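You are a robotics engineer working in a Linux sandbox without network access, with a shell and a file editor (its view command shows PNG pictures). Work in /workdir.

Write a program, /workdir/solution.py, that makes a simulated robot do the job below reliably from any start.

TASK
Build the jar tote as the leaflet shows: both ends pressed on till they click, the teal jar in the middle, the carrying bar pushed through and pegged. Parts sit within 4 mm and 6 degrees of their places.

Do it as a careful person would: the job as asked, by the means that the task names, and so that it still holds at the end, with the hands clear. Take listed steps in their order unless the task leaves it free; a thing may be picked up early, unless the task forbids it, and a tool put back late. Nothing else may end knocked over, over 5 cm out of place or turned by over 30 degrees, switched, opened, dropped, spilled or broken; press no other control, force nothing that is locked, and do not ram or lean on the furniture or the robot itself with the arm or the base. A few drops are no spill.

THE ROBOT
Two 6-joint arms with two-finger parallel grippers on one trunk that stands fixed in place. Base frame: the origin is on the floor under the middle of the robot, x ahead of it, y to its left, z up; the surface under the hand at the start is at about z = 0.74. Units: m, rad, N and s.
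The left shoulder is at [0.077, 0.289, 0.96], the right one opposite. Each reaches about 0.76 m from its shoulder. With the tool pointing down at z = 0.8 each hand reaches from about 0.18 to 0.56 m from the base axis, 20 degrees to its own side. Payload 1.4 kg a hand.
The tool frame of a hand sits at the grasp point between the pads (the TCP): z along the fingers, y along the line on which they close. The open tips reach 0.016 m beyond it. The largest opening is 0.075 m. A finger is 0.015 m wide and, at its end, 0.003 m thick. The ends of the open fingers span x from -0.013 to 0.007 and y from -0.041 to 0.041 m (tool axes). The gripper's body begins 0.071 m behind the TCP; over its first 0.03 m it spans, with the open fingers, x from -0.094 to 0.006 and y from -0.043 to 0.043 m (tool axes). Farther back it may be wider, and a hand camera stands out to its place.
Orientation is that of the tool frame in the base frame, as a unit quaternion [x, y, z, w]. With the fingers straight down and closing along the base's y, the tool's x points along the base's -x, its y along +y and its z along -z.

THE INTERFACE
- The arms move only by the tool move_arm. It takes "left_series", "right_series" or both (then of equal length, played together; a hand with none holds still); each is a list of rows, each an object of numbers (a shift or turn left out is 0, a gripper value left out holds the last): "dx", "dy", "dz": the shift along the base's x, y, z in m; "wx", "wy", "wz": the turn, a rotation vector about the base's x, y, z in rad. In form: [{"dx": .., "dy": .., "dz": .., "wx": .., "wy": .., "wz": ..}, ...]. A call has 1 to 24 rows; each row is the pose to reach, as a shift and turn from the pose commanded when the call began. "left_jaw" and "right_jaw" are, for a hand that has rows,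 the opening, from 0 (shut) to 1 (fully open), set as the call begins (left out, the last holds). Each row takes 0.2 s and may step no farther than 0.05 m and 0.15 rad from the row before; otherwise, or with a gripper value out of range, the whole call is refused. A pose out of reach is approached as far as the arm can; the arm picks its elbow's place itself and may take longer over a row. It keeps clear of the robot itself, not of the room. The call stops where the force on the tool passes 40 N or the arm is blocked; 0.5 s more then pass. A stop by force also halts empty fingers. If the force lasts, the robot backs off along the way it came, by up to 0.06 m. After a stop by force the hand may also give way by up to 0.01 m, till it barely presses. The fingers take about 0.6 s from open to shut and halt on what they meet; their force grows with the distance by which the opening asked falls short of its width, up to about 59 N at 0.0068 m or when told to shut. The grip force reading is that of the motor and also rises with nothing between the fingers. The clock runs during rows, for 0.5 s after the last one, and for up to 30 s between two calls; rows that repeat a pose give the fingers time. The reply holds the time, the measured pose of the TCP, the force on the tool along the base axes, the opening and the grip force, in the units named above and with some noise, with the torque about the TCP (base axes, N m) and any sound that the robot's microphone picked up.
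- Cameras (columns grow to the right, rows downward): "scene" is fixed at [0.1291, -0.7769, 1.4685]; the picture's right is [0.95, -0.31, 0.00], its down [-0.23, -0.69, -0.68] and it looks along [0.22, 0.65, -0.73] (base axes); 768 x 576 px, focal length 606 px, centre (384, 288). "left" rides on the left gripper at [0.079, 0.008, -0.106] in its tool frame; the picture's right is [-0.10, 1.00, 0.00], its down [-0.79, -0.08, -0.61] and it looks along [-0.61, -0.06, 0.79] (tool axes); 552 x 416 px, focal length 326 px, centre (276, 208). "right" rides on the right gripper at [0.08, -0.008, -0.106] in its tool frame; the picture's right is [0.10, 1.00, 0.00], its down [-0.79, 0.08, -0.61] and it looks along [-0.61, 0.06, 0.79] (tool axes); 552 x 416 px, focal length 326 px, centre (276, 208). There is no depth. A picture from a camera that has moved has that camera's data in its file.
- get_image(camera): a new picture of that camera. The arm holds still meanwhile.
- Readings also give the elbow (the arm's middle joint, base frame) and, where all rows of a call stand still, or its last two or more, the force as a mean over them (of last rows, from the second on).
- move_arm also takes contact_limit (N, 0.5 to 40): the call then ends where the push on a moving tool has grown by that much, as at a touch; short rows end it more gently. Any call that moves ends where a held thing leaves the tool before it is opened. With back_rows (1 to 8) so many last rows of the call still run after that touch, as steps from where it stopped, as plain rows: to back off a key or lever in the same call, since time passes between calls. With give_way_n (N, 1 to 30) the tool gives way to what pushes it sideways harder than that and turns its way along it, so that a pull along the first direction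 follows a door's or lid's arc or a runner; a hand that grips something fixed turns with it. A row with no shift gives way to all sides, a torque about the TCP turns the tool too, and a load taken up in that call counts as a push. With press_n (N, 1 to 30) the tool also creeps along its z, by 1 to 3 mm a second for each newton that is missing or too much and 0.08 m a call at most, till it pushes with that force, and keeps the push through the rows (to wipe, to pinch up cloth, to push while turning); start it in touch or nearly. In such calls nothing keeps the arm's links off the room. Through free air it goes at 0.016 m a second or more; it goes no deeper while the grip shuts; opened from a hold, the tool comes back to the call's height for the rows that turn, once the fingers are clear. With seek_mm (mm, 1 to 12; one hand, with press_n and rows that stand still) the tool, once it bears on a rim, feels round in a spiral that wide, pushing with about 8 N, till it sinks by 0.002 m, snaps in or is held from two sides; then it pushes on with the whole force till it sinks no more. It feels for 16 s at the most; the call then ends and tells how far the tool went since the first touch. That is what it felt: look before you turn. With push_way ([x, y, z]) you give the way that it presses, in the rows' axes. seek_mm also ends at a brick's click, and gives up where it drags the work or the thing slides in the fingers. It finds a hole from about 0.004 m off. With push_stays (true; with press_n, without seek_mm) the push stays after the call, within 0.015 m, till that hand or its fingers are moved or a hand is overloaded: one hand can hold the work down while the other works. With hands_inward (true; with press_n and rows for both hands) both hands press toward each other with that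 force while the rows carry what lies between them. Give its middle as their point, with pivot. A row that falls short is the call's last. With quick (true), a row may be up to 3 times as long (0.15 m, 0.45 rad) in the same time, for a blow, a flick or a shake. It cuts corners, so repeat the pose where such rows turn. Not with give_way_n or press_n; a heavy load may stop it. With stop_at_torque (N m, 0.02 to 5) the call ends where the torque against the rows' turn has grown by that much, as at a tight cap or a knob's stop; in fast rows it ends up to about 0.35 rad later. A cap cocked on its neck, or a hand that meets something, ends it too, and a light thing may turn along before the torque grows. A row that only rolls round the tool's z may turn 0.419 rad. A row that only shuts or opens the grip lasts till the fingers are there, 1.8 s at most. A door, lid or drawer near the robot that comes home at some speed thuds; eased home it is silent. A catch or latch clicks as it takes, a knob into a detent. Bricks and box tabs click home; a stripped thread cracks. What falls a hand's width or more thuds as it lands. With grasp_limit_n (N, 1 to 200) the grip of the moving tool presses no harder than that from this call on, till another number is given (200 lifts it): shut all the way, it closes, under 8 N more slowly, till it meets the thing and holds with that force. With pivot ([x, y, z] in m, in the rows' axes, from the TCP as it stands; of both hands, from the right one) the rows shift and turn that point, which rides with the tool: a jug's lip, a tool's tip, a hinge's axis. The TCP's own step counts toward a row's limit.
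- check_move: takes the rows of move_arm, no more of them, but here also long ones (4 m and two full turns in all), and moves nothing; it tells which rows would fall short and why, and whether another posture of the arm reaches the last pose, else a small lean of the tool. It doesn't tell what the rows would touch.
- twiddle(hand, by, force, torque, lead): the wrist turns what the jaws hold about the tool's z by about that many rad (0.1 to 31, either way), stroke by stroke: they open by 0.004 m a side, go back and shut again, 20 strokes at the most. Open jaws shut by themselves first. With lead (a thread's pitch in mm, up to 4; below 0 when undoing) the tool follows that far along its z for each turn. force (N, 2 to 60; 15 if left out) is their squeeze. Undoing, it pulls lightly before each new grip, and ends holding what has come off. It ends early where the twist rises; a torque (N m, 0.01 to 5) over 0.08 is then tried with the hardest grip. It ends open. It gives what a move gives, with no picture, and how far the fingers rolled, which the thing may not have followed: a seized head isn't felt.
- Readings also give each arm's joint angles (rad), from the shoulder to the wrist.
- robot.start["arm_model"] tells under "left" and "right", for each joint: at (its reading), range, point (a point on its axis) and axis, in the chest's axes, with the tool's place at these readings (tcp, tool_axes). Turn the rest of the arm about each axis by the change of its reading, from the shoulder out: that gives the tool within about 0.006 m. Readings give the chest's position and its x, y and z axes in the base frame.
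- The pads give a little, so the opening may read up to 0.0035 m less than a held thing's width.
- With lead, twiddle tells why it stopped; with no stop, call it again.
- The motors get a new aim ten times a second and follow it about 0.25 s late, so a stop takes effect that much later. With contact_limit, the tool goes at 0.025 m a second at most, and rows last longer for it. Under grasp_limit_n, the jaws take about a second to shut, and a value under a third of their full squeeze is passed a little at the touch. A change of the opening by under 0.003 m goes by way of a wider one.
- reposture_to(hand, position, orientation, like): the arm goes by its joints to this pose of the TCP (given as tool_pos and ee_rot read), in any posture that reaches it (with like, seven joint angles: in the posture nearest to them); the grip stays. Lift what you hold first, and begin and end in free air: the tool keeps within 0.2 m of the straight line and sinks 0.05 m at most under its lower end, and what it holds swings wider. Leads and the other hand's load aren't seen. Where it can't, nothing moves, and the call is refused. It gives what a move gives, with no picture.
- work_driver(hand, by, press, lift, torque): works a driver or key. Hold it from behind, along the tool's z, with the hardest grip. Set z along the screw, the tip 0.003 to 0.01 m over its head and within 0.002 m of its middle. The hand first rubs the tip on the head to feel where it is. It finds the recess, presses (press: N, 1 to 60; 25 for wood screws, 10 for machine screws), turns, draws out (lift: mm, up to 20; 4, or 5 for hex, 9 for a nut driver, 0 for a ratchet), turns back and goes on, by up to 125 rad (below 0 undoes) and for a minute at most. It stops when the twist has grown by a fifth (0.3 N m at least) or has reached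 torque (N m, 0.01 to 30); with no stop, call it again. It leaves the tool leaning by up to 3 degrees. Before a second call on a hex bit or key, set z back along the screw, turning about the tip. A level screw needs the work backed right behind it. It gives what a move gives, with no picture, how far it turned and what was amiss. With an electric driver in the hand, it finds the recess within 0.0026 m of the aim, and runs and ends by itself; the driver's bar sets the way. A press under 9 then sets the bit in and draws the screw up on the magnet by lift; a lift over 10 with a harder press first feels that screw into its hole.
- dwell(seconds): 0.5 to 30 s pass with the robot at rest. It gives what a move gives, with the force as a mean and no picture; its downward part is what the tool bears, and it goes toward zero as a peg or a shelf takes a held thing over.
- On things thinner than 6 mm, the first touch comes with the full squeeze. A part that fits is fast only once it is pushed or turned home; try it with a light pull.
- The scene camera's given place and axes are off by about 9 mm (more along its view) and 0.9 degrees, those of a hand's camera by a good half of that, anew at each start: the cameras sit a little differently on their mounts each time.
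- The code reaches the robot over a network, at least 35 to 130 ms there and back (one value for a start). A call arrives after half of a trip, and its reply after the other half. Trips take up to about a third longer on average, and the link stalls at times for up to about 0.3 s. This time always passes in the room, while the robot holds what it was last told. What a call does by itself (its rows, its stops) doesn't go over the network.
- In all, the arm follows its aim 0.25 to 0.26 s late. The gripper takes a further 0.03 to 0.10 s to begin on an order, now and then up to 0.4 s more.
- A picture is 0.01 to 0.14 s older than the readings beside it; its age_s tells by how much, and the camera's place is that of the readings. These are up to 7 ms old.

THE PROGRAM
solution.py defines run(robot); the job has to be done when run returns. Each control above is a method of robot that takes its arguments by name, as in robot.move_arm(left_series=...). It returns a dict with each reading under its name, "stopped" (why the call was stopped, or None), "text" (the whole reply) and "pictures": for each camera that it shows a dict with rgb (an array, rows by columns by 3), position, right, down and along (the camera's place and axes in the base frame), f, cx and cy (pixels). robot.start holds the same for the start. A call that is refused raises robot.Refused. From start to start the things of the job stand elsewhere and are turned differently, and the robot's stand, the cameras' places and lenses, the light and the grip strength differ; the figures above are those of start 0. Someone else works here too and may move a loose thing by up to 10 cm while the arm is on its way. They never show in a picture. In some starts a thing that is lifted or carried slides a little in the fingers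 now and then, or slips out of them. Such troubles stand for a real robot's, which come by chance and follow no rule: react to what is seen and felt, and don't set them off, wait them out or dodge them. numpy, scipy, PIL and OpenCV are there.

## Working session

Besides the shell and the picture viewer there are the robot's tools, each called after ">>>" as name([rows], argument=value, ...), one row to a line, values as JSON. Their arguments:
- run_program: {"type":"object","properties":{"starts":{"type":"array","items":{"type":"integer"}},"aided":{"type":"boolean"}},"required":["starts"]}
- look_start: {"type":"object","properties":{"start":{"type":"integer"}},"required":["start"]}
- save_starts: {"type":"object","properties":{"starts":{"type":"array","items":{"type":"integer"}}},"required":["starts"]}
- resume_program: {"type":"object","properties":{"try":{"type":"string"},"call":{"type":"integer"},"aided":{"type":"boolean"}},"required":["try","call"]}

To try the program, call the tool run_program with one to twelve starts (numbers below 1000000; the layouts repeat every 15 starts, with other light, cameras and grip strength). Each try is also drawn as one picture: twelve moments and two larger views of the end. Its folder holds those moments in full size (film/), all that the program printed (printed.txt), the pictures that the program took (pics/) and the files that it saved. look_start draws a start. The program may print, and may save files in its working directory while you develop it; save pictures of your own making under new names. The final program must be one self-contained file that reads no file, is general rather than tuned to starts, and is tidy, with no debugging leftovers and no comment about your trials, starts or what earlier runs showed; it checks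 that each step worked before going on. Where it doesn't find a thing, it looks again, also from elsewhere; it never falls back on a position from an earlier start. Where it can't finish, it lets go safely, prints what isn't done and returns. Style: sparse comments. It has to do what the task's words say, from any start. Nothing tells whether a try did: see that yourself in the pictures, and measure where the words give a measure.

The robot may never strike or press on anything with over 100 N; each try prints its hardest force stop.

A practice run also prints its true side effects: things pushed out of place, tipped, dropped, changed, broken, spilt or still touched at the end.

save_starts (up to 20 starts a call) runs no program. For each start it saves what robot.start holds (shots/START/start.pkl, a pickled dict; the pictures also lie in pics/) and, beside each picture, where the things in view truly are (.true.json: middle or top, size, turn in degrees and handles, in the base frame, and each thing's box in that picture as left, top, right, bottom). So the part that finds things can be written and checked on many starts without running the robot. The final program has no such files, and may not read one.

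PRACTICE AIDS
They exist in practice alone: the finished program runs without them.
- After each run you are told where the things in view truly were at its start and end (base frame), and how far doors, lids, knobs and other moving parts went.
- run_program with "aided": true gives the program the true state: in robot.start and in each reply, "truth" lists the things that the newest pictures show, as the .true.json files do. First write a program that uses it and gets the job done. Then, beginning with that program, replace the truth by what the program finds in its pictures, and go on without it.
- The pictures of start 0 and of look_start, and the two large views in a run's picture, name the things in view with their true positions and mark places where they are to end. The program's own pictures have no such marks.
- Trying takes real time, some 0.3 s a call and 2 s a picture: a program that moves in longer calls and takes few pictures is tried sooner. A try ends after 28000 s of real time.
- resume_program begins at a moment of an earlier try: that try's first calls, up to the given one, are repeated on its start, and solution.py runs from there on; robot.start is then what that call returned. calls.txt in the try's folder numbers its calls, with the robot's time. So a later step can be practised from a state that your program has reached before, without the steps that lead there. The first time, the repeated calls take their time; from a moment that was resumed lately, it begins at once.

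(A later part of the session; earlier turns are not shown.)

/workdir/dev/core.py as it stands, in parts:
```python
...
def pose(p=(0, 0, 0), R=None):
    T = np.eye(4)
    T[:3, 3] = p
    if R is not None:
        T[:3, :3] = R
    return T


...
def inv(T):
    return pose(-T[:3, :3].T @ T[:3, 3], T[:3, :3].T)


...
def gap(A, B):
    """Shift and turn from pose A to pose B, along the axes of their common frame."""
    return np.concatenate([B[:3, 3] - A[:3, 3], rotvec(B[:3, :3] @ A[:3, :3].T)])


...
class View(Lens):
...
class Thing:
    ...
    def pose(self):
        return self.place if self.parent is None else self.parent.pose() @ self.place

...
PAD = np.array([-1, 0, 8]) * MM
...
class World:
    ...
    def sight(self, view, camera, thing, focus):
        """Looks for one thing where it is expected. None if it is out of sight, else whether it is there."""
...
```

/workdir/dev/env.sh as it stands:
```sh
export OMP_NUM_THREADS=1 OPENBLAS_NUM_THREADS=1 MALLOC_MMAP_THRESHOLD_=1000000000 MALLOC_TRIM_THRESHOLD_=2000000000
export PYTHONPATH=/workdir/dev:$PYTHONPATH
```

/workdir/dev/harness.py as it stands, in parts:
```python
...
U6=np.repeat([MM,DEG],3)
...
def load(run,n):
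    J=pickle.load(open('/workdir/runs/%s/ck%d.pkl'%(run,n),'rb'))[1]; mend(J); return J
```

>>> run_program(starts=[301,286,289,281,280,279,278,277,276,275], aided=true)

```text
start 301: the program ran to its end; ended at 361 s after 175 calls; force stops 0; side effects: none; picture: runs/052_start301/film.png
truly, at the start (base frame, m): tote floor middle [0.439, -0.076, 0.751], turned -82.0 degrees; turned peg middle [0.328, -0.275, 0.766], turned 73.0 degrees; turned peg middle [0.282, -0.466, 0.766], turned -100.0 degrees; side slat middle [0.576, -0.059, 0.754], turned -89.0 degrees; side slat middle [0.62, -0.039, 0.754], turned -92.0 degrees; side slat middle [0.294, 0.154, 0.754], turned 87.0 degrees; side slat middle [0.353, 0.271, 0.754], turned 94.0 degrees; painted jar middle [0.592, -0.336, 0.77], turned 25.0 degrees; painted jar middle [0.329, -0.33, 0.77], turned 2.0 degrees; painted jar middle [0.484, -0.337, 0.77], turned 36.0 degrees; carrying bar middle [0.463, -0.24, 0.748], turned 1.0 degrees; tote end middle [0.517, 0.255, 0.833], turned -53.0 degrees; tote end middle [0.559, 0.199, 0.833], turned -53.0 degrees; slotted stand middle [0.538, 0.227, 0.758], turned -53.0 degrees; peg block middle [0.345, -0.405, 0.754], turned -90.0 degrees
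truly, at the end (base frame, m): tote floor middle [0.439, -0.075, 0.751], turned -82.0 degrees; turned peg middle [0.328, -0.275, 0.766], turned 73.0 degrees; turned peg middle [0.282, -0.466, 0.766], turned -100.0 degrees; side slat middle [0.576, -0.059, 0.754], turned -89.0 degrees; side slat middle [0.62, -0.039, 0.754], turned -92.0 degrees; side slat middle [0.306, 0.15, 0.746], turned 78.0 degrees; side slat middle [0.354, 0.271, 0.754], turned 94.0 degrees; painted jar middle [0.592, -0.336, 0.77], turned 25.0 degrees; painted jar middle [0.329, -0.33, 0.77], turned 2.0 degrees; painted jar middle [0.484, -0.337, 0.77], turned 36.0 degrees; carrying bar middle [0.463, -0.24, 0.748], turned 1.0 degrees; tote end middle [0.455, -0.189, 0.838], turned -82.0 degrees; tote end middle [0.424, 0.039, 0.838], turned 98.0 degrees; peg block middle [0.345, -0.405, 0.754], turned -90.0 degrees; small pink t-shirt middle [0.422, -0.606, 0.766]; slotted stand middle [0.537, 0.228, 0.758], turned -53.0 degrees
41 TROUBLE out of the left arm's reach
54 TROUBLE the end is not where it was
125 TROUBLE dev drop
167 UNDONE ['lower slat', 'lower slat', 'upper slat', 'upper slat', 'jar', 'teal jar', 'jar', "bar's  troubles 3 MB 198

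start 286: the program ran to its end; ended at 206 s after 108 calls; force stops 0; side effects: none; picture: runs/052_start286/film.png
truly, at the start (base frame, m): tote floor middle [0.439, -0.076, 0.751], turned -82.0 degrees; turned peg middle [0.328, -0.275, 0.766], turned 73.0 degrees; turned peg middle [0.282, -0.466, 0.766], turned -100.0 degrees; side slat middle [0.576, -0.059, 0.754], turned -89.0 degrees; side slat middle [0.62, -0.039, 0.754], turned -92.0 degrees; side slat middle [0.294, 0.154, 0.754], turned 87.0 degrees; side slat middle [0.353, 0.271, 0.754], turned 94.0 degrees; painted jar middle [0.592, -0.336, 0.77], turned 25.0 degrees; painted jar middle [0.329, -0.33, 0.77], turned 2.0 degrees; painted jar middle [0.484, -0.337, 0.77], turned 36.0 degrees; carrying bar middle [0.463, -0.24, 0.748], turned 1.0 degrees; tote end middle [0.517, 0.255, 0.833], turned -53.0 degrees; tote end middle [0.559, 0.199, 0.833], turned -53.0 degrees; peg block middle [0.345, -0.405, 0.754], turned -90.0 degrees; slotted stand middle [0.538, 0.227, 0.758], turned -53.0 degrees
truly, at the end (base frame, m): tote floor middle [0.439, -0.076, 0.751], turned -82.0 degrees; turned peg middle [0.328, -0.275, 0.766], turned 73.0 degrees; turned peg middle [0.282, -0.466, 0.766], turned -100.0 degrees; side slat middle [0.576, -0.059, 0.754], turned -89.0 degrees; side slat middle [0.62, -0.039, 0.754], turned -92.0 degrees; side slat middle [0.294, 0.154, 0.754], turned 87.0 degrees; side slat middle [0.353, 0.271, 0.754], turned 94.0 degrees; painted jar middle [0.592, -0.336, 0.77], turned 25.0 degrees; painted jar middle [0.329, -0.33, 0.77], turned 2.0 degrees; painted jar middle [0.484, -0.337, 0.77], turned 36.0 degrees; carrying bar middle [0.463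, -0.24, 0.748], turned 1.0 degrees; tote end middle [0.455, -0.19, 0.838], turned -82.0 degrees; tote end middle [0.423, 0.037, 0.838], turned -82.0 degrees; peg block middle [0.345, -0.405, 0.754], turned -90.0 degrees; small pink t-shirt middle [0.422, -0.606, 0.766]; slotted stand middle [0.537, 0.228, 0.758], turned -53.0 degrees
79 TROUBLE dev drop
100 UNDONE ['lower slat', 'lower slat', 'upper slat', 'upper slat', 'jar', 'teal jar', 'jar', "bar's  troubles 1 MB 160

start 289: the program ran to its end; ended at 409 s after 223 calls; force stops 0; side effects: none; picture: runs/052_start289/film.png
truly, at the start (base frame, m): tote floor middle [0.384, 0.016, 0.751], turned -128.0 degrees; turned peg middle [0.266, -0.309, 0.766], turned 137.0 degrees; turned peg middle [0.273, -0.195, 0.766], turned 57.0 degrees; side slat middle [0.551, 0.039, 0.754], turned -83.0 degrees; side slat middle [0.596, 0.052, 0.754], turned -90.0 degrees; side slat middle [0.301, 0.316, 0.754], turned -82.0 degrees; side slat middle [0.417, 0.303, 0.754], turned -93.0 degrees; painted jar middle [0.51, -0.255, 0.77], turned -29.0 degrees; painted jar middle [0.327, -0.214, 0.77], turned -10.0 degrees; painted jar middle [0.406, -0.233, 0.77], turned -2.0 degrees; carrying bar middle [0.45, -0.146, 0.748], turned -1.0 degrees; tote end middle [0.521, 0.389, 0.833], turned -92.0 degrees; tote end middle [0.519, 0.319, 0.833], turned -92.0 degrees; peg block middle [0.345, -0.305, 0.754], turned -90.0 degrees; slotted stand middle [0.52, 0.354, 0.758], turned -92.0 degrees
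truly, at the end (base frame, m): tote floor middle [0.384, 0.016, 0.751], turned -128.0 degrees; turned peg middle [0.266, -0.309, 0.766], turned 137.0 degrees; turned peg middle [0.273, -0.195, 0.766], turned 57.0 degrees; side slat middle [0.417, -0.011, 0.808], turned -128.0 degrees; side slat middle [0.35, 0.043, 0.808], turned -128.0 degrees; side slat middle [0.35, 0.043, 0.78], turned -128.0 degrees; side slat middle [0.417, -0.01, 0.78], turned -128.0 degrees; painted jar middle [0.51, -0.255, 0.77], turned -29.0 degrees; painted jar middle [0.327, -0.214, 0.77], turned -10.0 degrees; painted jar middle [0.426, 0.068, 0.782], turned 90.0 degrees; carrying bar middle [0.45, -0.146, 0.748], turned -1.0 degrees; tote end middle [0.455, 0.106, 0.838], turned -128.0 degrees; tote end middle [0.313, -0.075, 0.838], turned -128.0 degrees; small pink t-shirt middle [0.422, -0.506, 0.766]; peg block middle [0.345, -0.305, 0.754], turned -90.0 degrees; slotted stand middle [0.52, 0.354, 0.758], turned -92.0 degrees
204 TROUBLE dev drop
215 UNDONE ['teal jar', 'jar', "bar's first end", 'peg', 'peg'] troubles 1 MB 156

start 281: the program ran to its end; ended at 556 s after 291 calls; force stops 0; side effects: none; picture: runs/052_start281/film.png
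truly, at the start (base frame, m): tote floor middle [0.401, 0.033, 0.751], turned -97.0 degrees; turned peg middle [0.248, -0.145, 0.766], turned 28.0 degrees; turned peg middle [0.233, -0.411, 0.766], turned 166.0 degrees; side slat middle [0.414, -0.141, 0.754], turned 0.0 degrees; side slat middle [0.562, 0.055, 0.754], turned -79.0 degrees; side slat middle [0.382, 0.306, 0.754], turned 111.0 degrees; side slat middle [0.253, 0.121, 0.754], turned -85.0 degrees; painted jar middle [0.44, -0.263, 0.77], turned -113.0 degrees; painted jar middle [0.249, -0.286, 0.77], turned 173.0 degrees; painted jar middle [0.347, -0.263, 0.77], turned -135.0 degrees; carrying bar middle [0.4, -0.195, 0.748], turned 0.0 degrees; tote end middle [0.518, 0.308, 0.833], turned -84.0 degrees; tote end middle [0.525, 0.238, 0.833], turned -84.0 degrees; peg block middle [0.295, -0.355, 0.754], turned -90.0 degrees; slotted stand middle [0.521, 0.273, 0.758], turned -84.0 degrees; leaflet middle [0.713, -0.032, 0.873], turned -91.0 degrees
truly, at the end (base frame, m): tote floor middle [0.401, 0.033, 0.751], turned -97.0 degrees; turned peg middle [0.248, -0.145, 0.766], turned 28.0 degrees; turned peg middle [0.233, -0.411, 0.766], turned 166.0 degrees; side slat middle [0.358, 0.038, 0.808], turned 83.0 degrees; side slat middle [0.443, 0.028, 0.808], turned -97.0 degrees; side slat middle [0.443, 0.028, 0.78], turned 83.0 degrees; side slat middle [0.358, 0.038, 0.78], turned -97.0 degrees; painted jar middle [0.409, 0.1, 0.782], turned 31.0 degrees; painted jar middle [0.401, 0.031, 0.782], turned 119.0 degrees; painted jar middle [0.393, -0.034, 0.782], turned 45.0 degrees; carrying bar middle [0.4, -0.195, 0.748], turned 0.0 degrees; tote end middle [0.415, 0.147, 0.838], turned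 -97.0 degrees; tote end middle [0.387, -0.082, 0.838], turned -97.0 degrees; peg block middle [0.295, -0.355, 0.754], turned -90.0 degrees; small pink t-shirt middle [0.372, -0.556, 0.766]; slotted stand middle [0.521, 0.273, 0.758], turned -84.0 degrees
274 TROUBLE dev drop
283 UNDONE ["bar's first end", 'peg', 'peg'] troubles 1 MB 160

start 280: the program ran to its end; ended at 485 s after 261 calls; force stops 0; side effects: none; picture: runs/052_start280/film.png
truly, at the start (base frame, m): tote floor middle [0.422, -0.079, 0.751], turned -91.0 degrees; turned peg middle [0.296, -0.146, 0.766], turned 76.0 degrees; turned peg middle [0.299, -0.476, 0.766], turned -126.0 degrees; side slat middle [0.552, -0.05, 0.754], turned 93.0 degrees; side slat middle [0.616, -0.087, 0.754], turned -95.0 degrees; side slat middle [0.287, 0.134, 0.754], turned -93.0 degrees; side slat middle [0.354, 0.225, 0.754], turned -87.0 degrees; painted jar middle [0.57, -0.322, 0.77], turned 25.0 degrees; painted jar middle [0.34, -0.313, 0.77], turned 63.0 degrees; painted jar middle [0.452, -0.367, 0.77], turned -31.0 degrees; carrying bar middle [0.505, -0.246, 0.748], turned 1.0 degrees; tote end middle [0.524, 0.238, 0.833], turned -62.0 degrees; tote end middle [0.557, 0.176, 0.833], turned -62.0 degrees; peg block middle [0.345, -0.405, 0.754], turned -90.0 degrees; slotted stand middle [0.54, 0.207, 0.758], turned -62.0 degrees
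truly, at the end (base frame, m): tote floor middle [0.422, -0.08, 0.751], turned -91.0 degrees; turned peg middle [0.296, -0.146, 0.766], turned 76.0 degrees; turned peg middle [0.299, -0.476, 0.766], turned -126.0 degrees; side slat middle [0.465, -0.08, 0.808], turned -91.0 degrees; side slat middle [0.465, -0.08, 0.78], turned -91.0 degrees; side slat middle [0.378, -0.079, 0.78], turned -90.0 degrees; painted jar middle [0.421, -0.011, 0.782], turned 135.0 degrees; painted jar middle [0.421, -0.079, 0.782], turned 110.0 degrees; painted jar middle [0.452, -0.367, 0.77], turned -31.0 degrees; carrying bar middle [0.505, -0.246, 0.748], turned 1.0 degrees; tote end middle [0.42, -0.195, 0.838], turned -91.0 degrees; tote end middle [0.423, 0.035, 0.838], turned -90.0 degrees; peg block middle [0.345, -0.405, 0.754], turned -90.0 degrees; small pink t-shirt middle [0.422, -0.606, 0.766]; slotted stand middle [0.539, 0.208, 0.758], turned -62.0 degrees
222 TROUBLE the teal jar is not where it was
243 TROUBLE dev drop
253 UNDONE ['jar', "bar's first end", 'peg', 'peg'] troubles 2 MB 158

start 279: the program ran to its end; ended at 590 s after 295 calls; force stops 0; side effects: none; picture: runs/052_start279/film.png
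truly, at the start (base frame, m): tote floor middle [0.425, -0.077, 0.751], turned -125.0 degrees; turned peg middle [0.326, -0.49, 0.766], turned 66.0 degrees; turned peg middle [0.485, -0.491, 0.766], turned -12.0 degrees; side slat middle [0.514, 0.097, 0.754], turned 3.0 degrees; side slat middle [0.595, -0.083, 0.754], turned -80.0 degrees; side slat middle [0.404, 0.278, 0.754], turned 83.0 degrees; side slat middle [0.324, 0.222, 0.754], turned -94.0 degrees; painted jar middle [0.562, -0.339, 0.77], turned 12.0 degrees; painted jar middle [0.333, -0.335, 0.77], turned 10.0 degrees; painted jar middle [0.453, -0.31, 0.77], turned 18.0 degrees; carrying bar middle [0.454, -0.244, 0.748], turned -1.0 degrees; tote end middle [0.535, 0.275, 0.833], turned -69.0 degrees; tote end middle [0.56, 0.209, 0.833], turned -69.0 degrees; peg block middle [0.345, -0.405, 0.754], turned -90.0 degrees; slotted stand middle [0.547, 0.242, 0.758], turned -69.0 degrees; small pink t-shirt middle [0.422, -0.606, 0.766]
truly, at the end (base frame, m): tote floor middle [0.424, -0.074, 0.751], turned -126.0 degrees; turned peg middle [0.326, -0.49, 0.766], turned 66.0 degrees; turned peg middle [0.485, -0.491, 0.766], turned -12.0 degrees; side slat middle [0.459, -0.099, 0.808], turned 54.0 degrees; side slat middle [0.459, -0.099, 0.78], turned -126.0 degrees; side slat middle [0.388, -0.049, 0.808], turned 54.0 degrees; side slat middle [0.388, -0.049, 0.78], turned -126.0 degrees; painted jar middle [0.562, -0.339, 0.77], turned 12.0 degrees; painted jar middle [0.333, -0.335, 0.77], turned 10.0 degrees; painted jar middle [0.464, -0.018, 0.782], turned 98.0 degrees; carrying bar middle [0.454, -0.244, 0.748], turned -1.0 degrees; tote end middle [0.357, -0.167, 0.838], turned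 -125.0 degrees; tote end middle [0.491, 0.019, 0.838], turned -126.0 degrees; peg block middle [0.345, -0.405, 0.754], turned -90.0 degrees; small pink t-shirt middle [0.422, -0.606, 0.766]; slotted stand middle [0.547, 0.243, 0.758], turned -69.0 degrees
232 TROUBLE dev drop
245 TROUBLE no hand can take the jar
251 TROUBLE no hand can take the jar
287 UNDONE ['teal jar', 'jar', "bar's first end", 'peg', 'peg'] troubles 3 MB 219

start 278: the program ran to its end; ended at 390 s after 194 calls; force stops 0; side effects: none; picture: runs/052_start278/film.png
truly, at the start (base frame, m): tote floor middle [0.434, -0.069, 0.751], turned -87.0 degrees; turned peg middle [0.262, -0.386, 0.766], turned 23.0 degrees; turned peg middle [0.313, -0.175, 0.766], turned 57.0 degrees; side slat middle [0.542, -0.076, 0.754], turned 90.0 degrees; side slat middle [0.605, -0.067, 0.754], turned -87.0 degrees; side slat middle [0.276, 0.215, 0.754], turned -89.0 degrees; side slat middle [0.5, 0.33, 0.754], turned -177.0 degrees; painted jar middle [0.508, -0.329, 0.77], turned 102.0 degrees; painted jar middle [0.285, -0.311, 0.77], turned -35.0 degrees; painted jar middle [0.37, -0.313, 0.77], turned -27.0 degrees; carrying bar middle [0.45, -0.245, 0.748], turned 0.0 degrees; tote end middle [0.531, 0.201, 0.833], turned -106.0 degrees; tote end middle [0.512, 0.134, 0.833], turned -106.0 degrees; small pink t-shirt middle [0.422, -0.606, 0.766]; peg block middle [0.345, -0.405, 0.754], turned -90.0 degrees; slotted stand middle [0.521, 0.168, 0.758], turned -106.0 degrees
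truly, at the end (base frame, m): tote floor middle [0.433, -0.069, 0.751], turned -87.0 degrees; turned peg middle [0.262, -0.386, 0.766], turned 23.0 degrees; turned peg middle [0.313, -0.175, 0.766], turned 57.0 degrees; side slat middle [0.542, -0.076, 0.754], turned 90.0 degrees; side slat middle [0.605, -0.067, 0.754], turned -87.0 degrees; side slat middle [0.475, -0.067, 0.78], turned -87.0 degrees; side slat middle [0.39, -0.071, 0.78], turned 93.0 degrees; painted jar middle [0.508, -0.329, 0.77], turned 102.0 degrees; painted jar middle [0.285, -0.311, 0.77], turned -35.0 degrees; painted jar middle [0.37, -0.313, 0.77], turned -27.0 degrees; carrying bar middle [0.45, -0.245, 0.748], turned 0.0 degrees; tote end middle [0.428, 0.045, 0.838], turned -88.0 degrees; tote end middle [0.438, -0.184, 0.838], turned -87.0 degrees; peg block middle [0.345, -0.405, 0.754], turned -90.0 degrees; small pink t-shirt middle [0.422, -0.606, 0.766]; slotted stand middle [0.52, 0.165, 0.758], turned -106.0 degrees
133 TROUBLE dev drop
155 TROUBLE the slat is not where it was
186 UNDONE ['upper slat', 'upper slat', 'jar', 'teal jar', 'jar', "bar's first end", 'peg', 'peg'] troubles 2 MB 157

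start 277: the program ran to its end; ended at 411 s after 207 calls; force stops 0; side effects: none; picture: runs/052_start277/film.png
truly, at the start (base frame, m): tote floor middle [0.368, 0.015, 0.751], turned -88.0 degrees; turned peg middle [0.39, -0.306, 0.766], turned 72.0 degrees; turned peg middle [0.213, -0.256, 0.766], turned 147.0 degrees; side slat middle [0.591, -0.016, 0.754], turned -82.0 degrees; side slat middle [0.527, 0.064, 0.754], turned -83.0 degrees; side slat middle [0.246, 0.156, 0.754], turned -94.0 degrees; side slat middle [0.305, 0.392, 0.754], turned 98.0 degrees; painted jar middle [0.535, -0.219, 0.77], turned 97.0 degrees; painted jar middle [0.28, -0.214, 0.77], turned -10.0 degrees; painted jar middle [0.444, -0.239, 0.77], turned -130.0 degrees; carrying bar middle [0.398, -0.147, 0.748], turned 0.0 degrees; tote end middle [0.427, 0.333, 0.833], turned -79.0 degrees; tote end middle [0.441, 0.264, 0.833], turned -79.0 degrees; slotted stand middle [0.434, 0.299, 0.758], turned -79.0 degrees; peg block middle [0.295, -0.305, 0.754], turned -90.0 degrees; leaflet middle [0.729, 0.033, 0.873], turned -90.0 degrees
truly, at the end (base frame, m): tote floor middle [0.368, 0.015, 0.751], turned -88.0 degrees; turned peg middle [0.39, -0.306, 0.766], turned 72.0 degrees; turned peg middle [0.213, -0.256, 0.766], turned 147.0 degrees; side slat middle [0.411, 0.017, 0.808], turned -88.0 degrees; side slat middle [0.325, 0.013, 0.808], turned -88.0 degrees; side slat middle [0.325, 0.013, 0.78], turned -88.0 degrees; side slat middle [0.411, 0.016, 0.78], turned -88.0 degrees; painted jar middle [0.535, -0.219, 0.77], turned 97.0 degrees; painted jar middle [0.28, -0.214, 0.77], turned -10.0 degrees; painted jar middle [0.444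, -0.239, 0.77], turned -130.0 degrees; carrying bar middle [0.398, -0.147, 0.748], turned 0.0 degrees; tote end middle [0.364, 0.129, 0.838], turned 92.0 degrees; tote end middle [0.372, -0.1, 0.838], turned -88.0 degrees; small pink t-shirt middle [0.372, -0.506, 0.766]; slotted stand middle [0.434, 0.299, 0.758], turned -79.0 degrees; peg block middle [0.295, -0.305, 0.754], turned -90.0 degrees
188 TROUBLE dev drop
199 UNDONE ['jar', 'teal jar', 'jar', "bar's first end", 'peg', 'peg'] troubles 1 MB 152

start 276: the program ran to its end; ended at 144 s after 73 calls; force stops 0; side effects: none; picture: runs/052_start276/film.png
truly, at the start (base frame, m): tote floor middle [0.411, -0.039, 0.751], turned -88.0 degrees; turned peg middle [0.303, -0.434, 0.772], turned -88.0 degrees; turned peg middle [0.276, -0.116, 0.766], turned -175.0 degrees; side slat middle [0.515, -0.064, 0.754], turned -88.0 degrees; side slat middle [0.585, -0.037, 0.754], turned -94.0 degrees; side slat middle [0.292, 0.061, 0.754], turned -82.0 degrees; side slat middle [0.431, 0.275, 0.754], turned 103.0 degrees; painted jar middle [0.524, -0.344, 0.77], turned 28.0 degrees; painted jar middle [0.297, -0.328, 0.77], turned 0.0 degrees; painted jar middle [0.388, -0.311, 0.77], turned 3.0 degrees; carrying bar middle [0.436, -0.241, 0.748], turned 1.0 degrees; tote end middle [0.579, 0.259, 0.833], turned -102.0 degrees; tote end middle [0.564, 0.19, 0.833], turned -102.0 degrees; slotted stand middle [0.572, 0.225, 0.758], turned -102.0 degrees; peg block middle [0.321, -0.41, 0.754], turned -103.0 degrees
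truly, at the end (base frame, m): tote floor middle [0.411, -0.039, 0.751], turned -88.0 degrees; turned peg middle [0.303, -0.434, 0.772], turned -88.0 degrees; turned peg middle [0.276, -0.116, 0.766], turned -175.0 degrees; side slat middle [0.515, -0.064, 0.754], turned -88.0 degrees; side slat middle [0.585, -0.037, 0.754], turned -94.0 degrees; side slat middle [0.431, 0.275, 0.754], turned 103.0 degrees; painted jar middle [0.524, -0.344, 0.77], turned 28.0 degrees; painted jar middle [0.388, -0.311, 0.77], turned 3.0 degrees; carrying bar middle [0.436, -0.241, 0.748], turned 1.0 degrees; tote end middle [0.579, 0.259, 0.833], turned -102.0 degrees; tote end middle [0.415, -0.154, 0.838], turned -88.0 degrees; peg block middle [0.321, -0.41, 0.754], turned -103.0 degrees; small pink t-shirt middle [0.422, -0.606, 0.766]; slotted stand middle [0.572, 0.225, 0.758], turned -102.0 degrees
40 TROUBLE dev drop
65 UNDONE ['end', 'lower slat', 'lower slat', 'upper slat', 'upper slat', 'jar', 'teal jar', 'jar',  troubles 1 MB 159

start 275: the program ran to its end; ended at 191 s after 102 calls; force stops 0; side effects: none; picture: runs/052_start275/film.png
truly, at the start (base frame, m): tote floor middle [0.443, 0.0, 0.751], turned 85.0 degrees; turned peg middle [0.26, -0.102, 0.766], turned -31.0 degrees; turned peg middle [0.326, -0.102, 0.766], turned -88.0 degrees; side slat middle [0.547, -0.019, 0.754], turned -91.0 degrees; side slat middle [0.593, 0.04, 0.754], turned -86.0 degrees; side slat middle [0.32, 0.291, 0.754], turned -90.0 degrees; side slat middle [0.354, 0.331, 0.754], turned 92.0 degrees; painted jar middle [0.517, -0.261, 0.77], turned 152.0 degrees; painted jar middle [0.317, -0.278, 0.77], turned 114.0 degrees; painted jar middle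 [0.43, -0.247, 0.77], turned -84.0 degrees; carrying bar middle [0.477, -0.174, 0.748], turned -2.0 degrees; tote end middle [0.503, 0.318, 0.833], turned -102.0 degrees; tote end middle [0.488, 0.25, 0.833], turned -102.0 degrees; slotted stand middle [0.496, 0.284, 0.758], turned -102.0 degrees; peg block middle [0.345, -0.355, 0.754], turned -90.0 degrees
truly, at the end (base frame, m): tote floor middle [0.443, 0.0, 0.751], turned 85.0 degrees; turned peg middle [0.26, -0.102, 0.766], turned -31.0 degrees; turned peg middle [0.326, -0.102, 0.766], turned -88.0 degrees; side slat middle [0.547, -0.019, 0.754], turned -91.0 degrees; side slat middle [0.593, 0.04, 0.754], turned -86.0 degrees; side slat middle [0.32, 0.291, 0.754], turned -90.0 degrees; side slat middle [0.354, 0.331, 0.754], turned 92.0 degrees; painted jar middle [0.517, -0.261, 0.77], turned 152.0 degrees; painted jar middle [0.317, -0.278, 0.77], turned 114.0 degrees; painted jar middle [0.43, -0.247, 0.77], turned -84.0 degrees; carrying bar middle [0.477, -0.174, 0.748], turned -2.0 degrees; tote end middle [0.433, -0.115, 0.838], turned 85.0 degrees; tote end middle [0.453, 0.114, 0.838], turned -95.0 degrees; peg block middle [0.345, -0.355, 0.754], turned -90.0 degrees; slotted stand middle [0.496, 0.284, 0.758], turned -102.0 degrees; small pink t-shirt middle [0.422, -0.556, 0.766]
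74 TROUBLE dev drop
94 UNDONE ['lower slat', 'lower slat', 'upper slat', 'upper slat', 'jar', 'teal jar', 'jar', "bar's  troubles 1 MB 147
```

```bash
cd /workdir; cp final_045.py solution.py; sed -n '/plan/,/DROP/p' runs/052_start301/live.txt | grep -v "\] holes\|\] watch\|checkpoint\|near\|confirm" | cut -c1-190 | head -60; for s in 286 276 275; do echo == $s; sed -n '/DROP/,$p' runs/052_start$s/live.txt | grep "adopt\|press\|snap\|left \[\|verified\|plan" | cut -c1-170; done
```

```text
[27 t48 c10] plan end 1.205 left [  0.   0. 146.] [ 0.77  0.   -0.64] tip 0
[29 t53 c10] look left end+*0.90/1.0/173 end+0.83/1.0/96
[31 t55 c10] look left end+*0.91/1.0/242 end+0.92/1.0/67
[33 t59 c10] at grasp [-0.7  0.4 -1.1  0.1 -0.1  0.2]
[34 t60 c10] width 0.0434
[36 t63 c10] look left end+*0.88/1.0/271 end+0.78/0.5/22
[40 t74 c11]    wide end 0.23 271 -> 0.69 254 [ -1.6 -12.2  24.8  -9.5   0.5  -0.3]
[40 t74 c11] look left flo?* end+*0.69/0.9/254
[40 t74 c11]    hover [[16.6, -5.6, -23.6], [16.5, -5.6, -24.8]] tilt [-1.7 -8.2  0.3] sd 2.08  F [0.7 0.7 0.6]
[41 t78 c11] TROUBLE out of the left arm's reach
[41 t78 c12] regrasp 0 inf 6.146 96
[44 t86 c12] look left flo+0.98/0.7/218 end+*0.54/0.9/249
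[48 t94 c12] look left flo+1.00/0.7/251 end-*0.34/0.7/184
[48 t94 c12] plan end 0.3689 right [  0.   0. 146.] [ 0.17  0.   -0.98] tip 0
[53 t106 c13] look right flo+0.90/0.6/298 end-*0.36/0.8/254
[54 t108 c13] TROUBLE the end is not where it was
[54 t108 c13] lost end [0.32 0.02 0.83]
[58 t118 c14] found end [ 0.39 -0.    0.76] [-0.98  0.08  0.16] 0.88 0.87 200 merit 0.10 1
[62 t130 c15] look right flo+*1.00/0.7/297 sla-0.15/0.6/137 sla+1.00/0.9/141 sla+0.96/0.8/63 end+*1.00/0.9/299
[64 t135 c16] look right flo+*1.01/0.7/208 sla-0.22/0.7/158 end+*0.98/0.9/280
[64 t135 c16] verified end 2 0 0.386 [ 0.39 -0.    0.76] [-0.99  0.08  0.15]
[64 t135 c16] plan end 4.123 left [ -4.   0. 133.] [ 1.  0. -0.] tip 0
[69 t147 c17] look left flo+0.88/0.7/488 sla+0.89/1.0/125 end+*0.94/0.8/189
[71 t150 c17] look left flo+0.96/0.7/478 sla+0.90/0.9/70 end+*0.85/0.8/246
[75 t156 c17] at grasp [ 1.6 -1.9  1.8 -0.4 -0.3 -0.1]
[76 t158 c17] width 0.0433
[78 t160 c17] look left flo+0.94/0.6/398 sla+0.97/0.9/93 end+*0.75/0.8/240
[78 t160 c17] lost slat [0.29 0.15 0.75]
[83 t173 c17] look right flo+0.92/0.6/351 sla+*0.95/0.7/15 sla+*0.95/0.9/146 bar?* sta+0.95/0.9/55 sla+*0.88/0.9/127
[85 t177 c19] look right flo+0.97/0.6/243 sla+*0.90/0.8/95 sla+*0.95/0.9/159 bar?* sta+0.90/0.9/164 sla+*0.74/0.9/115 end+0.90/0.6/142
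[85 t177 c20] found slat [0.31 0.15 0.75] [-0.    1.   -0.03] 1.01 0.86 117 merit 0.09 0.25
[88 t185 c21] look right flo+*0.78/0.8/52 sla+0.92/0.8/144 sla+*0.99/0.9/289
[91 t192 c21] look right flo+*1.00/0.7/281 sla+0.98/0.9/148 sla+*0.95/0.9/282
[91 t192 c21] verified slat 2 0 0.5271 [0.31 0.15 0.75] [-0.    1.   -0.01]
[96 t207 c22] look left flo?* end-*0.31/0.9/241
[96 t207 c22]    hover [[-2.1, -3.1, -6.0], [-2.1, -3.1, -6.7]] tilt [-0.9  0.8 -0. ] sd 1.68  F [-1.7  2.2  0.6]
[98 t213 c23]    wide floor 0.28 187 -> 0.93 171 [ 5.6  0.3 -3.1 -0.5  0.5  0.6]
[98 t213 c23] look right flo+*0.93/0.6/171 sla+0.99/0.9/54 bar+1.00/0.9/159 sla+0.96/0.9/62 end+*0.81/1.0/298
[98 t213 c23]    view [[5.7, -5.6, 10.1], [5.5, -5.6, 9.2]] tilt [-1.3 -0.9  0.3] sd 0.32  F [-1.7  2.2  0.6]
[100 t215 c23]    wide end 0.83 287 -> 0.96 284 [-0.3 -0.1  1.4 -0.2 -0.5 -0.2]
[100 t215 c24] look right flo+*0.94/0.6/157 sla+0.96/0.9/71 bar+1.00/0.9/161 sla+0.98/0.9/75 end+*0.96/1.0/284
[100 t215 c24]    high [[-2.7, -4.6, -8.9], [-2.7, -4.6, -10.2]] tilt [-1.8 -0.1 -0.1] sd 0.27  F [-1.4 -0.1  0.3]
[104 t220 c24] look right flo+*0.89/0.6/170 sla+0.98/0.9/67 bar+0.99/0.9/160 sla+0.95/0.9/68 end+*0.96/1.0/286
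[104 t220 c24]    seen [[-0.3, -0.5, 0.3], [-0.2, -0.5, 0.3]] tilt [ 0.   0.1 -0.1] sd 0.25  F [-2.1  2.   0.4]
[105 t223 c24]    in [[-0.3, 0.7, 1.6], [-0.4, 0.7, 1.7]] tilt [0.1 0.  0.2] sd 0.57  F [-0.8  2.1 -0.1]
[106 t224 c24]    >>  snap 
[106 t224 c24]    press 4 [[-2.1, -1.5, -2.4], [-2.1, -1.5, -2.6]] tilt [-0.3  0.4 -0.1] sd 0.67  F [-3.2  4.1  4.9]
[110 t229 c24] look left flo?* end+*0.94/0.9/222
[111 t229 c24] look right flo+*0.94/0.6/218 sla+0.93/0.9/124 bar+1.00/0.9/160 sla+0.91/0.9/92 end+*0.98/1.0/250
[111 t229 c24] left [ 0.1 -0.  -0.  -0.   0.1  0. ] 0 True
[111 t229 c25] plan end 0.25 left [  0.   0. 146.] [ 0.5   0.   -0.87] tip 0
[115 t242 c25] look left end+*0.88/1.0/176
[117 t245 c25] look left end+*0.90/1.0/304
[118 t247 c25] at grasp [ 0.8  0.6  0.7  0.1 -0.6 -0.2]
[119 t249 c25] width 0.0433
[121 t252 c25] look left end+*0.90/1.0/309
[123 t258 c26] DROP end 22 22 [0.42 0.04 0.87]
[136 t293 c31] plan end 5.705 left [ -4.   0. 133.] [ 1.  0. -0.] tip 0
[139 t300 c31] look left sla+0.96/0.8/139 sta+0.73/0.9/472 sla+0.89/0.7/150 end+*0.94/1.0/204
[141 t303 c32] look left sla+0.88/0.6/124 sta-0.50/0.9/333 sla+0.86/0.6/135 end+*0.87/1.0/245
== 286
[79 t158 c16]    >>  snap 
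[86 t180 c18] verified end 2 0 0.3009 [0.42 0.04 0.84] [0. 0. 1.]
[86 t180 c18] adopt end [-0.3 -0.2  0.   0.1  0.  -0.1]
[86 t180 c18] plan end 0.7915 left [  0.   0. 146.] [ 0.5   0.   -0.87] tip 0
[94 t195 c18]    press 4 [[-0.9, 0.1, -0.2], [-0.6, 0.1, -0.2]] tilt [ 0.1  0.1 -0.3] sd 1.87  F [ 3.2 -0.6  4.5]
[98 t200 c19] left [-0. -0.  0.  0. -0. -0.] 0 True
== 276
[51 t114 c13] verified end 2 0 0.2581 [ 0.41 -0.16  0.84] [-0.  0.  1.]
[51 t114 c13] adopt end [ 0.5 -0.   0.6  0.2  0.3 -0.4]
[51 t114 c13] plan end 0.6209 right [  0.   0. 146.] [-0.17  0.   -0.98] tip 0
[59 t131 c13]    >>  snap 
[59 t131 c13]    press 4 [[1.4, -0.5, -0.5], [1.4, -0.5, -0.5]] tilt [-0.1 -0.3  0. ] sd 1.90  F [ 0.2 -1.1  1.4]
[63 t137 c14] left [ 0. -0. -0. -0. -0.  0.] 0 True
== 275
[80 t163 c14] verified end 2 0 0.2553 [0.45 0.11 0.84] [-0.  0.  1.]
[80 t163 c14] adopt end [-0.1 -0.4  1.1  0.1  0.  -0.1]
[80 t163 c14] plan end 0.3893 left [  0.   0. 146.] [ 0.5   0.   -0.87] tip 0
[88 t179 c15]    >>  snap 
[88 t179 c15]    press 4 [[-1.0, -0.6, 0.1], [-1.0, -0.6, 0.1]] tilt [-0.   0.1 -0. ] sd 1.87  F [ 3.3 -0.3  5. ]
[92 t185 c15] left [ 0. -0.  0.  0. -0. -0.] 0 True
```

```bash
cd /workdir/dev; . ./env.sh; cat t_c2.py | head -30; sed -n '/def find/,/def guesses/p' ../src/d_view.py; sed -n '/def align/,/def find/p' ../src/d_view.py; grep -n "^Sighting" -A2 ../src/d_view.py; python looks.py 052_start301 450 36 40 44 96
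```

```text
from t_c import *
for run in sys.argv[1:]:
    tr={}
    LL=list(looks(run))
    for L in LL[-3:]:
        n={}
        for t in L['truth']: n.setdefault(t['name'],[]).append(t)
        for k in n:
            if len(n[k])>=len(tr.get(k,[])): tr[k]=n[k]
    f=tr['tote floor'][0]; F=L['eye']@[t for t in L['things'] if t[0]=='floor'][0][2]; R=F[:3,:3]
    print(run,'yaw',f['yaw'],np.degrees(yaw_of(R[:,0])).round(1))
    for k in ('tote end','carrying bar','turned peg'):
        for t in tr[k]: print('   ',k,((np.array(t['centre'])-f['centre'])@R*1e3).round(1),t['yaw'],t['tilt'],t['size'])
    if len(tr['turned peg'])==2: print('    apart',norm(np.subtract(*[t['centre'] for t in tr['turned peg']]))*500)
    def find(self, shape, expected, spread, blockers, rng, within=None):
        """The best fit within the spread; within says that it is known to so many pixels."""
        outline = self.outline(shape, expected, blockers, 8)
        if outline.rim.sum() < 4:
            return Sighting(expected)
        slopes = self.slopes(outline, expected)
        squares = slopes.T @ slopes / len(slopes)
        scope = spread if within is None else np.linalg.solve(np.eye(6) + spread @ squares / within ** 2, spread)
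        found = self.align(shape, expected, expected, spread, blockers)
        if np.trace(squares @ scope) > 2 ** 2:
            start = self.search(shape, expected, (scope + scope.T) / 2, blockers, rng)
            other = self.align(shape, start, expected, spread, blockers)
            if other.support + other.colour > found.support + found.colour and other.count > 0.5 * found.count:
                found = other
        return found

    def guesses(self, shape, rest, eye, seeds, rng):
    def align(self, shape, T, expected, spread, blockers, coarse=False):
        """Lays the shape's edges on the picture's, starting from T."""
        passes = (16, (8, 7, 6, 5, 4, 3)), (5, (2.5, 2, 1.5, 1.2, 1)), (2.5, (0.9, 0.7, 0.7, 0.6))
        for reach, widths in passes if coarse else passes[1:]:
            outline = self.outline(shape, T, blockers)
            if outline.rim.sum() < 8:
                return Sighting(T)
            u = self.project(carry(T, outline.points))
            offsets, weights = self.edges(u, outline, reach)
            for width in widths:
                misses = offsets - ((self.project(carry(T, outline.points)) - u) * outline.normal).sum(1)[:, None]
                odds = weights * np.exp(-0.5 * (misses / width) ** 2)
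                share = odds / (odds.sum(1, keepdims=True) + 0.12) / (width ** 2 if reach > 5 else 1)
                information, pull = self.evidence(outline, T, share.sum(1), (share * misses).sum(1))
                step = np.linalg.solve(np.eye(6) + spread @ information, spread @ pull - unscrew(T @ inv(expected)))
                T = screw(step) @ T
        faces = self.faces(shape, T, blockers)
        colour = 0.5
        if len(faces) > 5:
            paints = shape.dot_paint[faces]
            alike = likeness(self.sample(self.tones, self.project(carry(T, shape.dots[faces]))), paints)
            counts = np.bincount(paints)
            colour = np.exp(np.average(np.log((np.bincount(paints, alike) + 0.5) / (counts + 1)), weights=counts ** 0.5))
        support = share.sum(1)[outline.rim].mean() / 0.85
        return Sighting(T, information, pull - information @ step, support, colour, outline.rim.sum())

    def find(self, shape, expected, spread, blockers, rng, within=None):
109:Sighting = namedtuple("Sighting", "pose information pull support colour count", defaults=(0, 0, 0, 0, 0))
110-
111-
```

View /workdir/dev/m1.png

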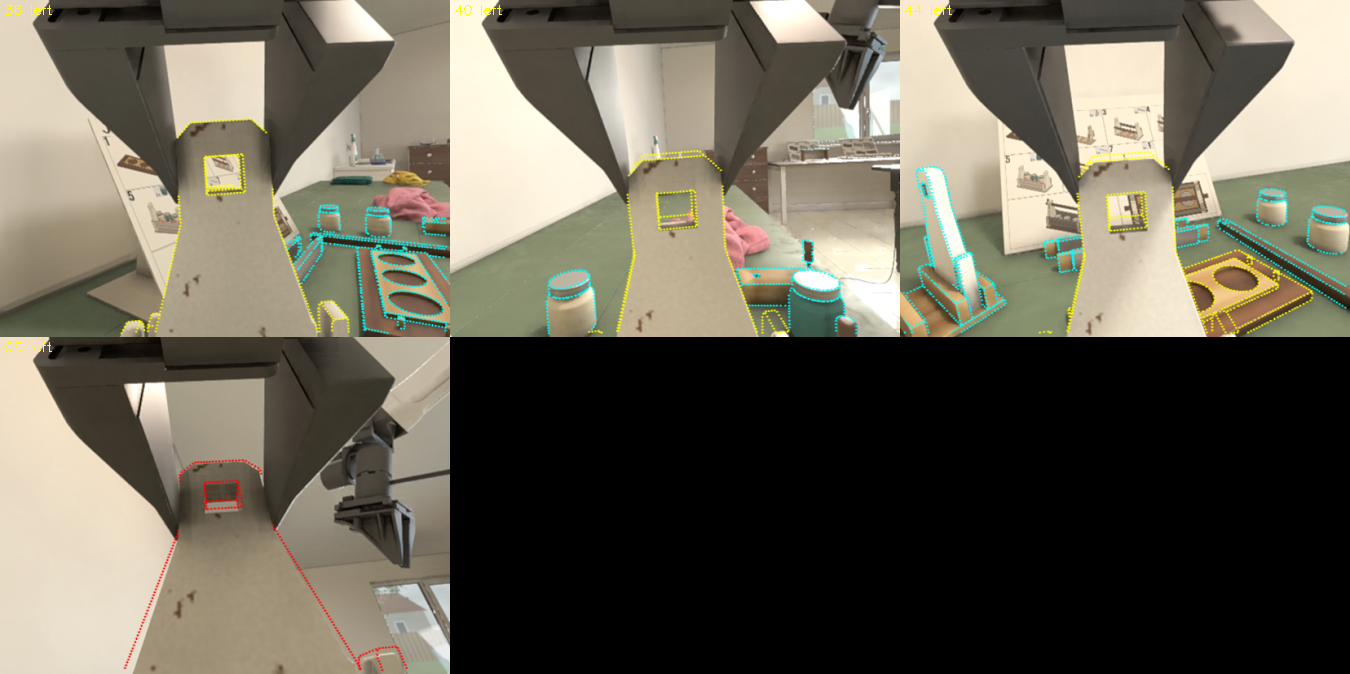

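```bash
cd /workdir/dev; . ./env.sh; cat t_c.py | head -12; cat > t_sl.py <<'EOF'
import sys
from harness import *
core.trace=lambda *a:None
def looks(run):
    f=open('/workdir/runs/%s/looks.pkl'%run,'rb')
    while True:
        try: yield pickle.load(f)
        except EOFError: return
for run,ck,n in (('052_start301',36,40),('052_start301',36,44),('051_start301',35,39),('052_start301',78,96)):
    L=[l for l in looks(run) if l['n']==n][0]; out=[]
    for seed in range(8):
        J=load(run,ck); w=J.world; w.rng=np.random.default_rng(seed); arm=w.arms[L['cam']=='right']; t=arm.held
        w.things=[t]; p0=t.place.copy()
        pic=dict(rgb=cv2.imdecode(L['jpg'],1),f=L['f'],cx=L['cx'],cy=L['cy'])
        v=View(pic,arm.camera.table); t0=time.time()
        r=w.sight(v,arm.camera,t,[t]); g=gap(pose(PAD),t.place@inv(p0)@pose(PAD))/U6
        print(run,n,r,'%.2f'%t.score[0],g.round(1),'%.1fs'%(time.time()-t0))
EOF
python t_sl.py
```

```text
from dv import *
import sys
def looks(run):
    f=open('/workdir/runs/%s/looks.pkl'%run,'rb')
    while True:
        try: yield pickle.load(f)
        except EOFError: return
if __name__=='__main__':
  for run in sys.argv[1:]:
    print('==',run); last=None
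    for L in looks(run):
        th=L['things']; fl=[t for t in th if t[0]=='floor']; bar=[t for t in th if t[0]=='bar']
052_start301 40 True 0.69 [ 11.5   0.1  10.4   0.9 -10.3  -0.3] 0.1s
052_start301 40 True 0.69 [ 11.4   0.1  10.5   0.8 -10.3  -0.3] 0.1s
052_start301 40 True 0.70 [11.7  0.1 10.5  0.7 -9.2 -0.5] 0.1s
052_start301 40 True 0.79 [12.2 -0.  11.5  0.4 -3.   0.1] 0.1s
052_start301 40 True 0.69 [ 11.5   0.1  10.4   0.6 -10.   -0.6] 0.1s
052_start301 40 True 0.69 [ 11.5   0.1  10.4   0.7 -10.1  -0.6] 0.1s
052_start301 40 True 0.80 [12.1 -0.  11.6  0.4 -3.   0.1] 0.1s
052_start301 40 True 0.69 [11.9  0.  10.8  0.9 -7.9  0.4] 0.1s
052_start301 44 False 0.21 [-0. -0. -0.  0.  0.  0.] 0.9s
052_start301 44 False 0.21 [-0. -0. -0.  0.  0.  0.] 0.8s
052_start301 44 False 0.21 [-0. -0. -0.  0.  0.  0.] 0.8s
052_start301 44 False 0.21 [-0. -0. -0.  0.  0.  0.] 0.6s
052_start301 44 False 0.21 [-0. -0. -0.  0.  0.  0.] 0.6s
052_start301 44 False 0.21 [-0. -0. -0.  0.  0.  0.] 0.8s
052_start301 44 False 0.21 [-0. -0. -0.  0.  0.  0.] 0.9s
052_start301 44 False 0.21 [-0. -0. -0.  0.  0.  0.] 0.7s
051_start301 39 True 0.96 [ 2.8  0.   3.5 -0.1 -4.2 -0.1] 0.1s
051_start301 39 True 0.96 [ 2.8  0.   3.5 -0.1 -4.1 -0.1] 0.1s
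051_start301 39 True 0.96 [ 2.8  0.   3.5 -0.1 -4.2 -0.1] 0.1s
051_start301 39 True 0.96 [ 2.8  0.   3.5 -0.1 -4.1 -0.1] 0.1s
051_start301 39 True 0.96 [ 2.8  0.   3.6 -0.1 -4.1 -0.1] 0.1s
051_start301 39 True 0.95 [ 2.8  0.   3.5 -0.1 -4.1 -0.1] 0.1s
051_start301 39 True 0.95 [ 2.8  0.   3.5 -0.1 -4.2 -0.1] 0.1s
051_start301 39 True 0.96 [ 2.8  0.   3.5 -0.1 -4.2 -0.1] 0.1s
052_start301 96 False 0.32 [ 0. -0.  0.  0.  0.  0.] 0.7s
052_start301 96 False 0.32 [ 0. -0.  0.  0.  0.  0.] 0.8s
052_start301 96 False 0.32 [ 0. -0.  0.  0.  0.  0.] 0.8s
052_start301 96 False 0.32 [ 0. -0.  0.  0.  0.  0.] 0.7s
052_start301 96 False 0.32 [ 0. -0.  0.  0.  0.  0.] 0.7s
052_start301 96 False 0.32 [ 0. -0.  0.  0.  0.  0.] 0.7s
052_start301 96 False 0.32 [ 0. -0.  0.  0.  0.  0.] 0.6s
052_start301 96 False 0.32 [ 0. -0.  0.  0.  0.  0.] 0.7s
```

```bash
cd /workdir; ls; ls src dev | head -100; cmp solution.py final_045.py && echo same; wc -l src/*.py solution.py
```

```text
dev
final_037.py
final_045.py
pics
runs
shots
solution.py
src
src_029
src_031
src_033
src_034
src_036
src_037
src_045
start0
dev:
G.json
__pycache__
a_small.py
ba.py
ba2.py
base0.py
build.py
cache
cal.py
col.pkl
col.py
col2.py
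core.py
crop.py
d1.py
d2.py
d3.py
d4.py
d5.py
d6.py
drv.py
dv.py
e1.py
e2.py
e3.py
ed1.py
ed10.py
ed11.py
ed12.py
ed13.py
ed14.py
ed15.py
ed16.py
ed17.py
ed18.py
ed19.py
ed2.py
ed20.py
ed21.py
ed22.py
ed23.py
ed24.py
ed25.py
ed26.py
ed27.py
ed3.py
ed4.py
ed5.py
ed6.py
ed7.py
ed8.py
ed9.py
env.sh
explib.py
feas.py
feas2.py
feas3.py
fing.py
fing2.py
fit0.py
footer.py
fr.py
fr2.py
fr3.py
harness.py
harness_045.py
key.sh
kin0.py
looks.py
m1.png
m2.png
mont.py
o0.txt
o13.txt
oA.txt
oB.txt
peg.txt
plan.json
plot.py
raw.py
rec.py
refit.py
replay.py
resume.txt
setg.py
shape0.py
show.py
startcams.pkl
stiff.py
sub.py
t1.py
t10.py
t11.py
t12.py
t13.py
t14.py
t15.py
t16.py
t17.py
same
   117 src/a_math.py
    84 src/b_chain.py
   245 src/c_shapes.py
   319 src/d_view.py
   328 src/e_arm.py
   472 src/f_world.py
   259 src/g_find.py
   327 src/h_grasp.py
   368 src/i_skill.py
   232 src/j_job.py
  2665 solution.py
  5416 total
```

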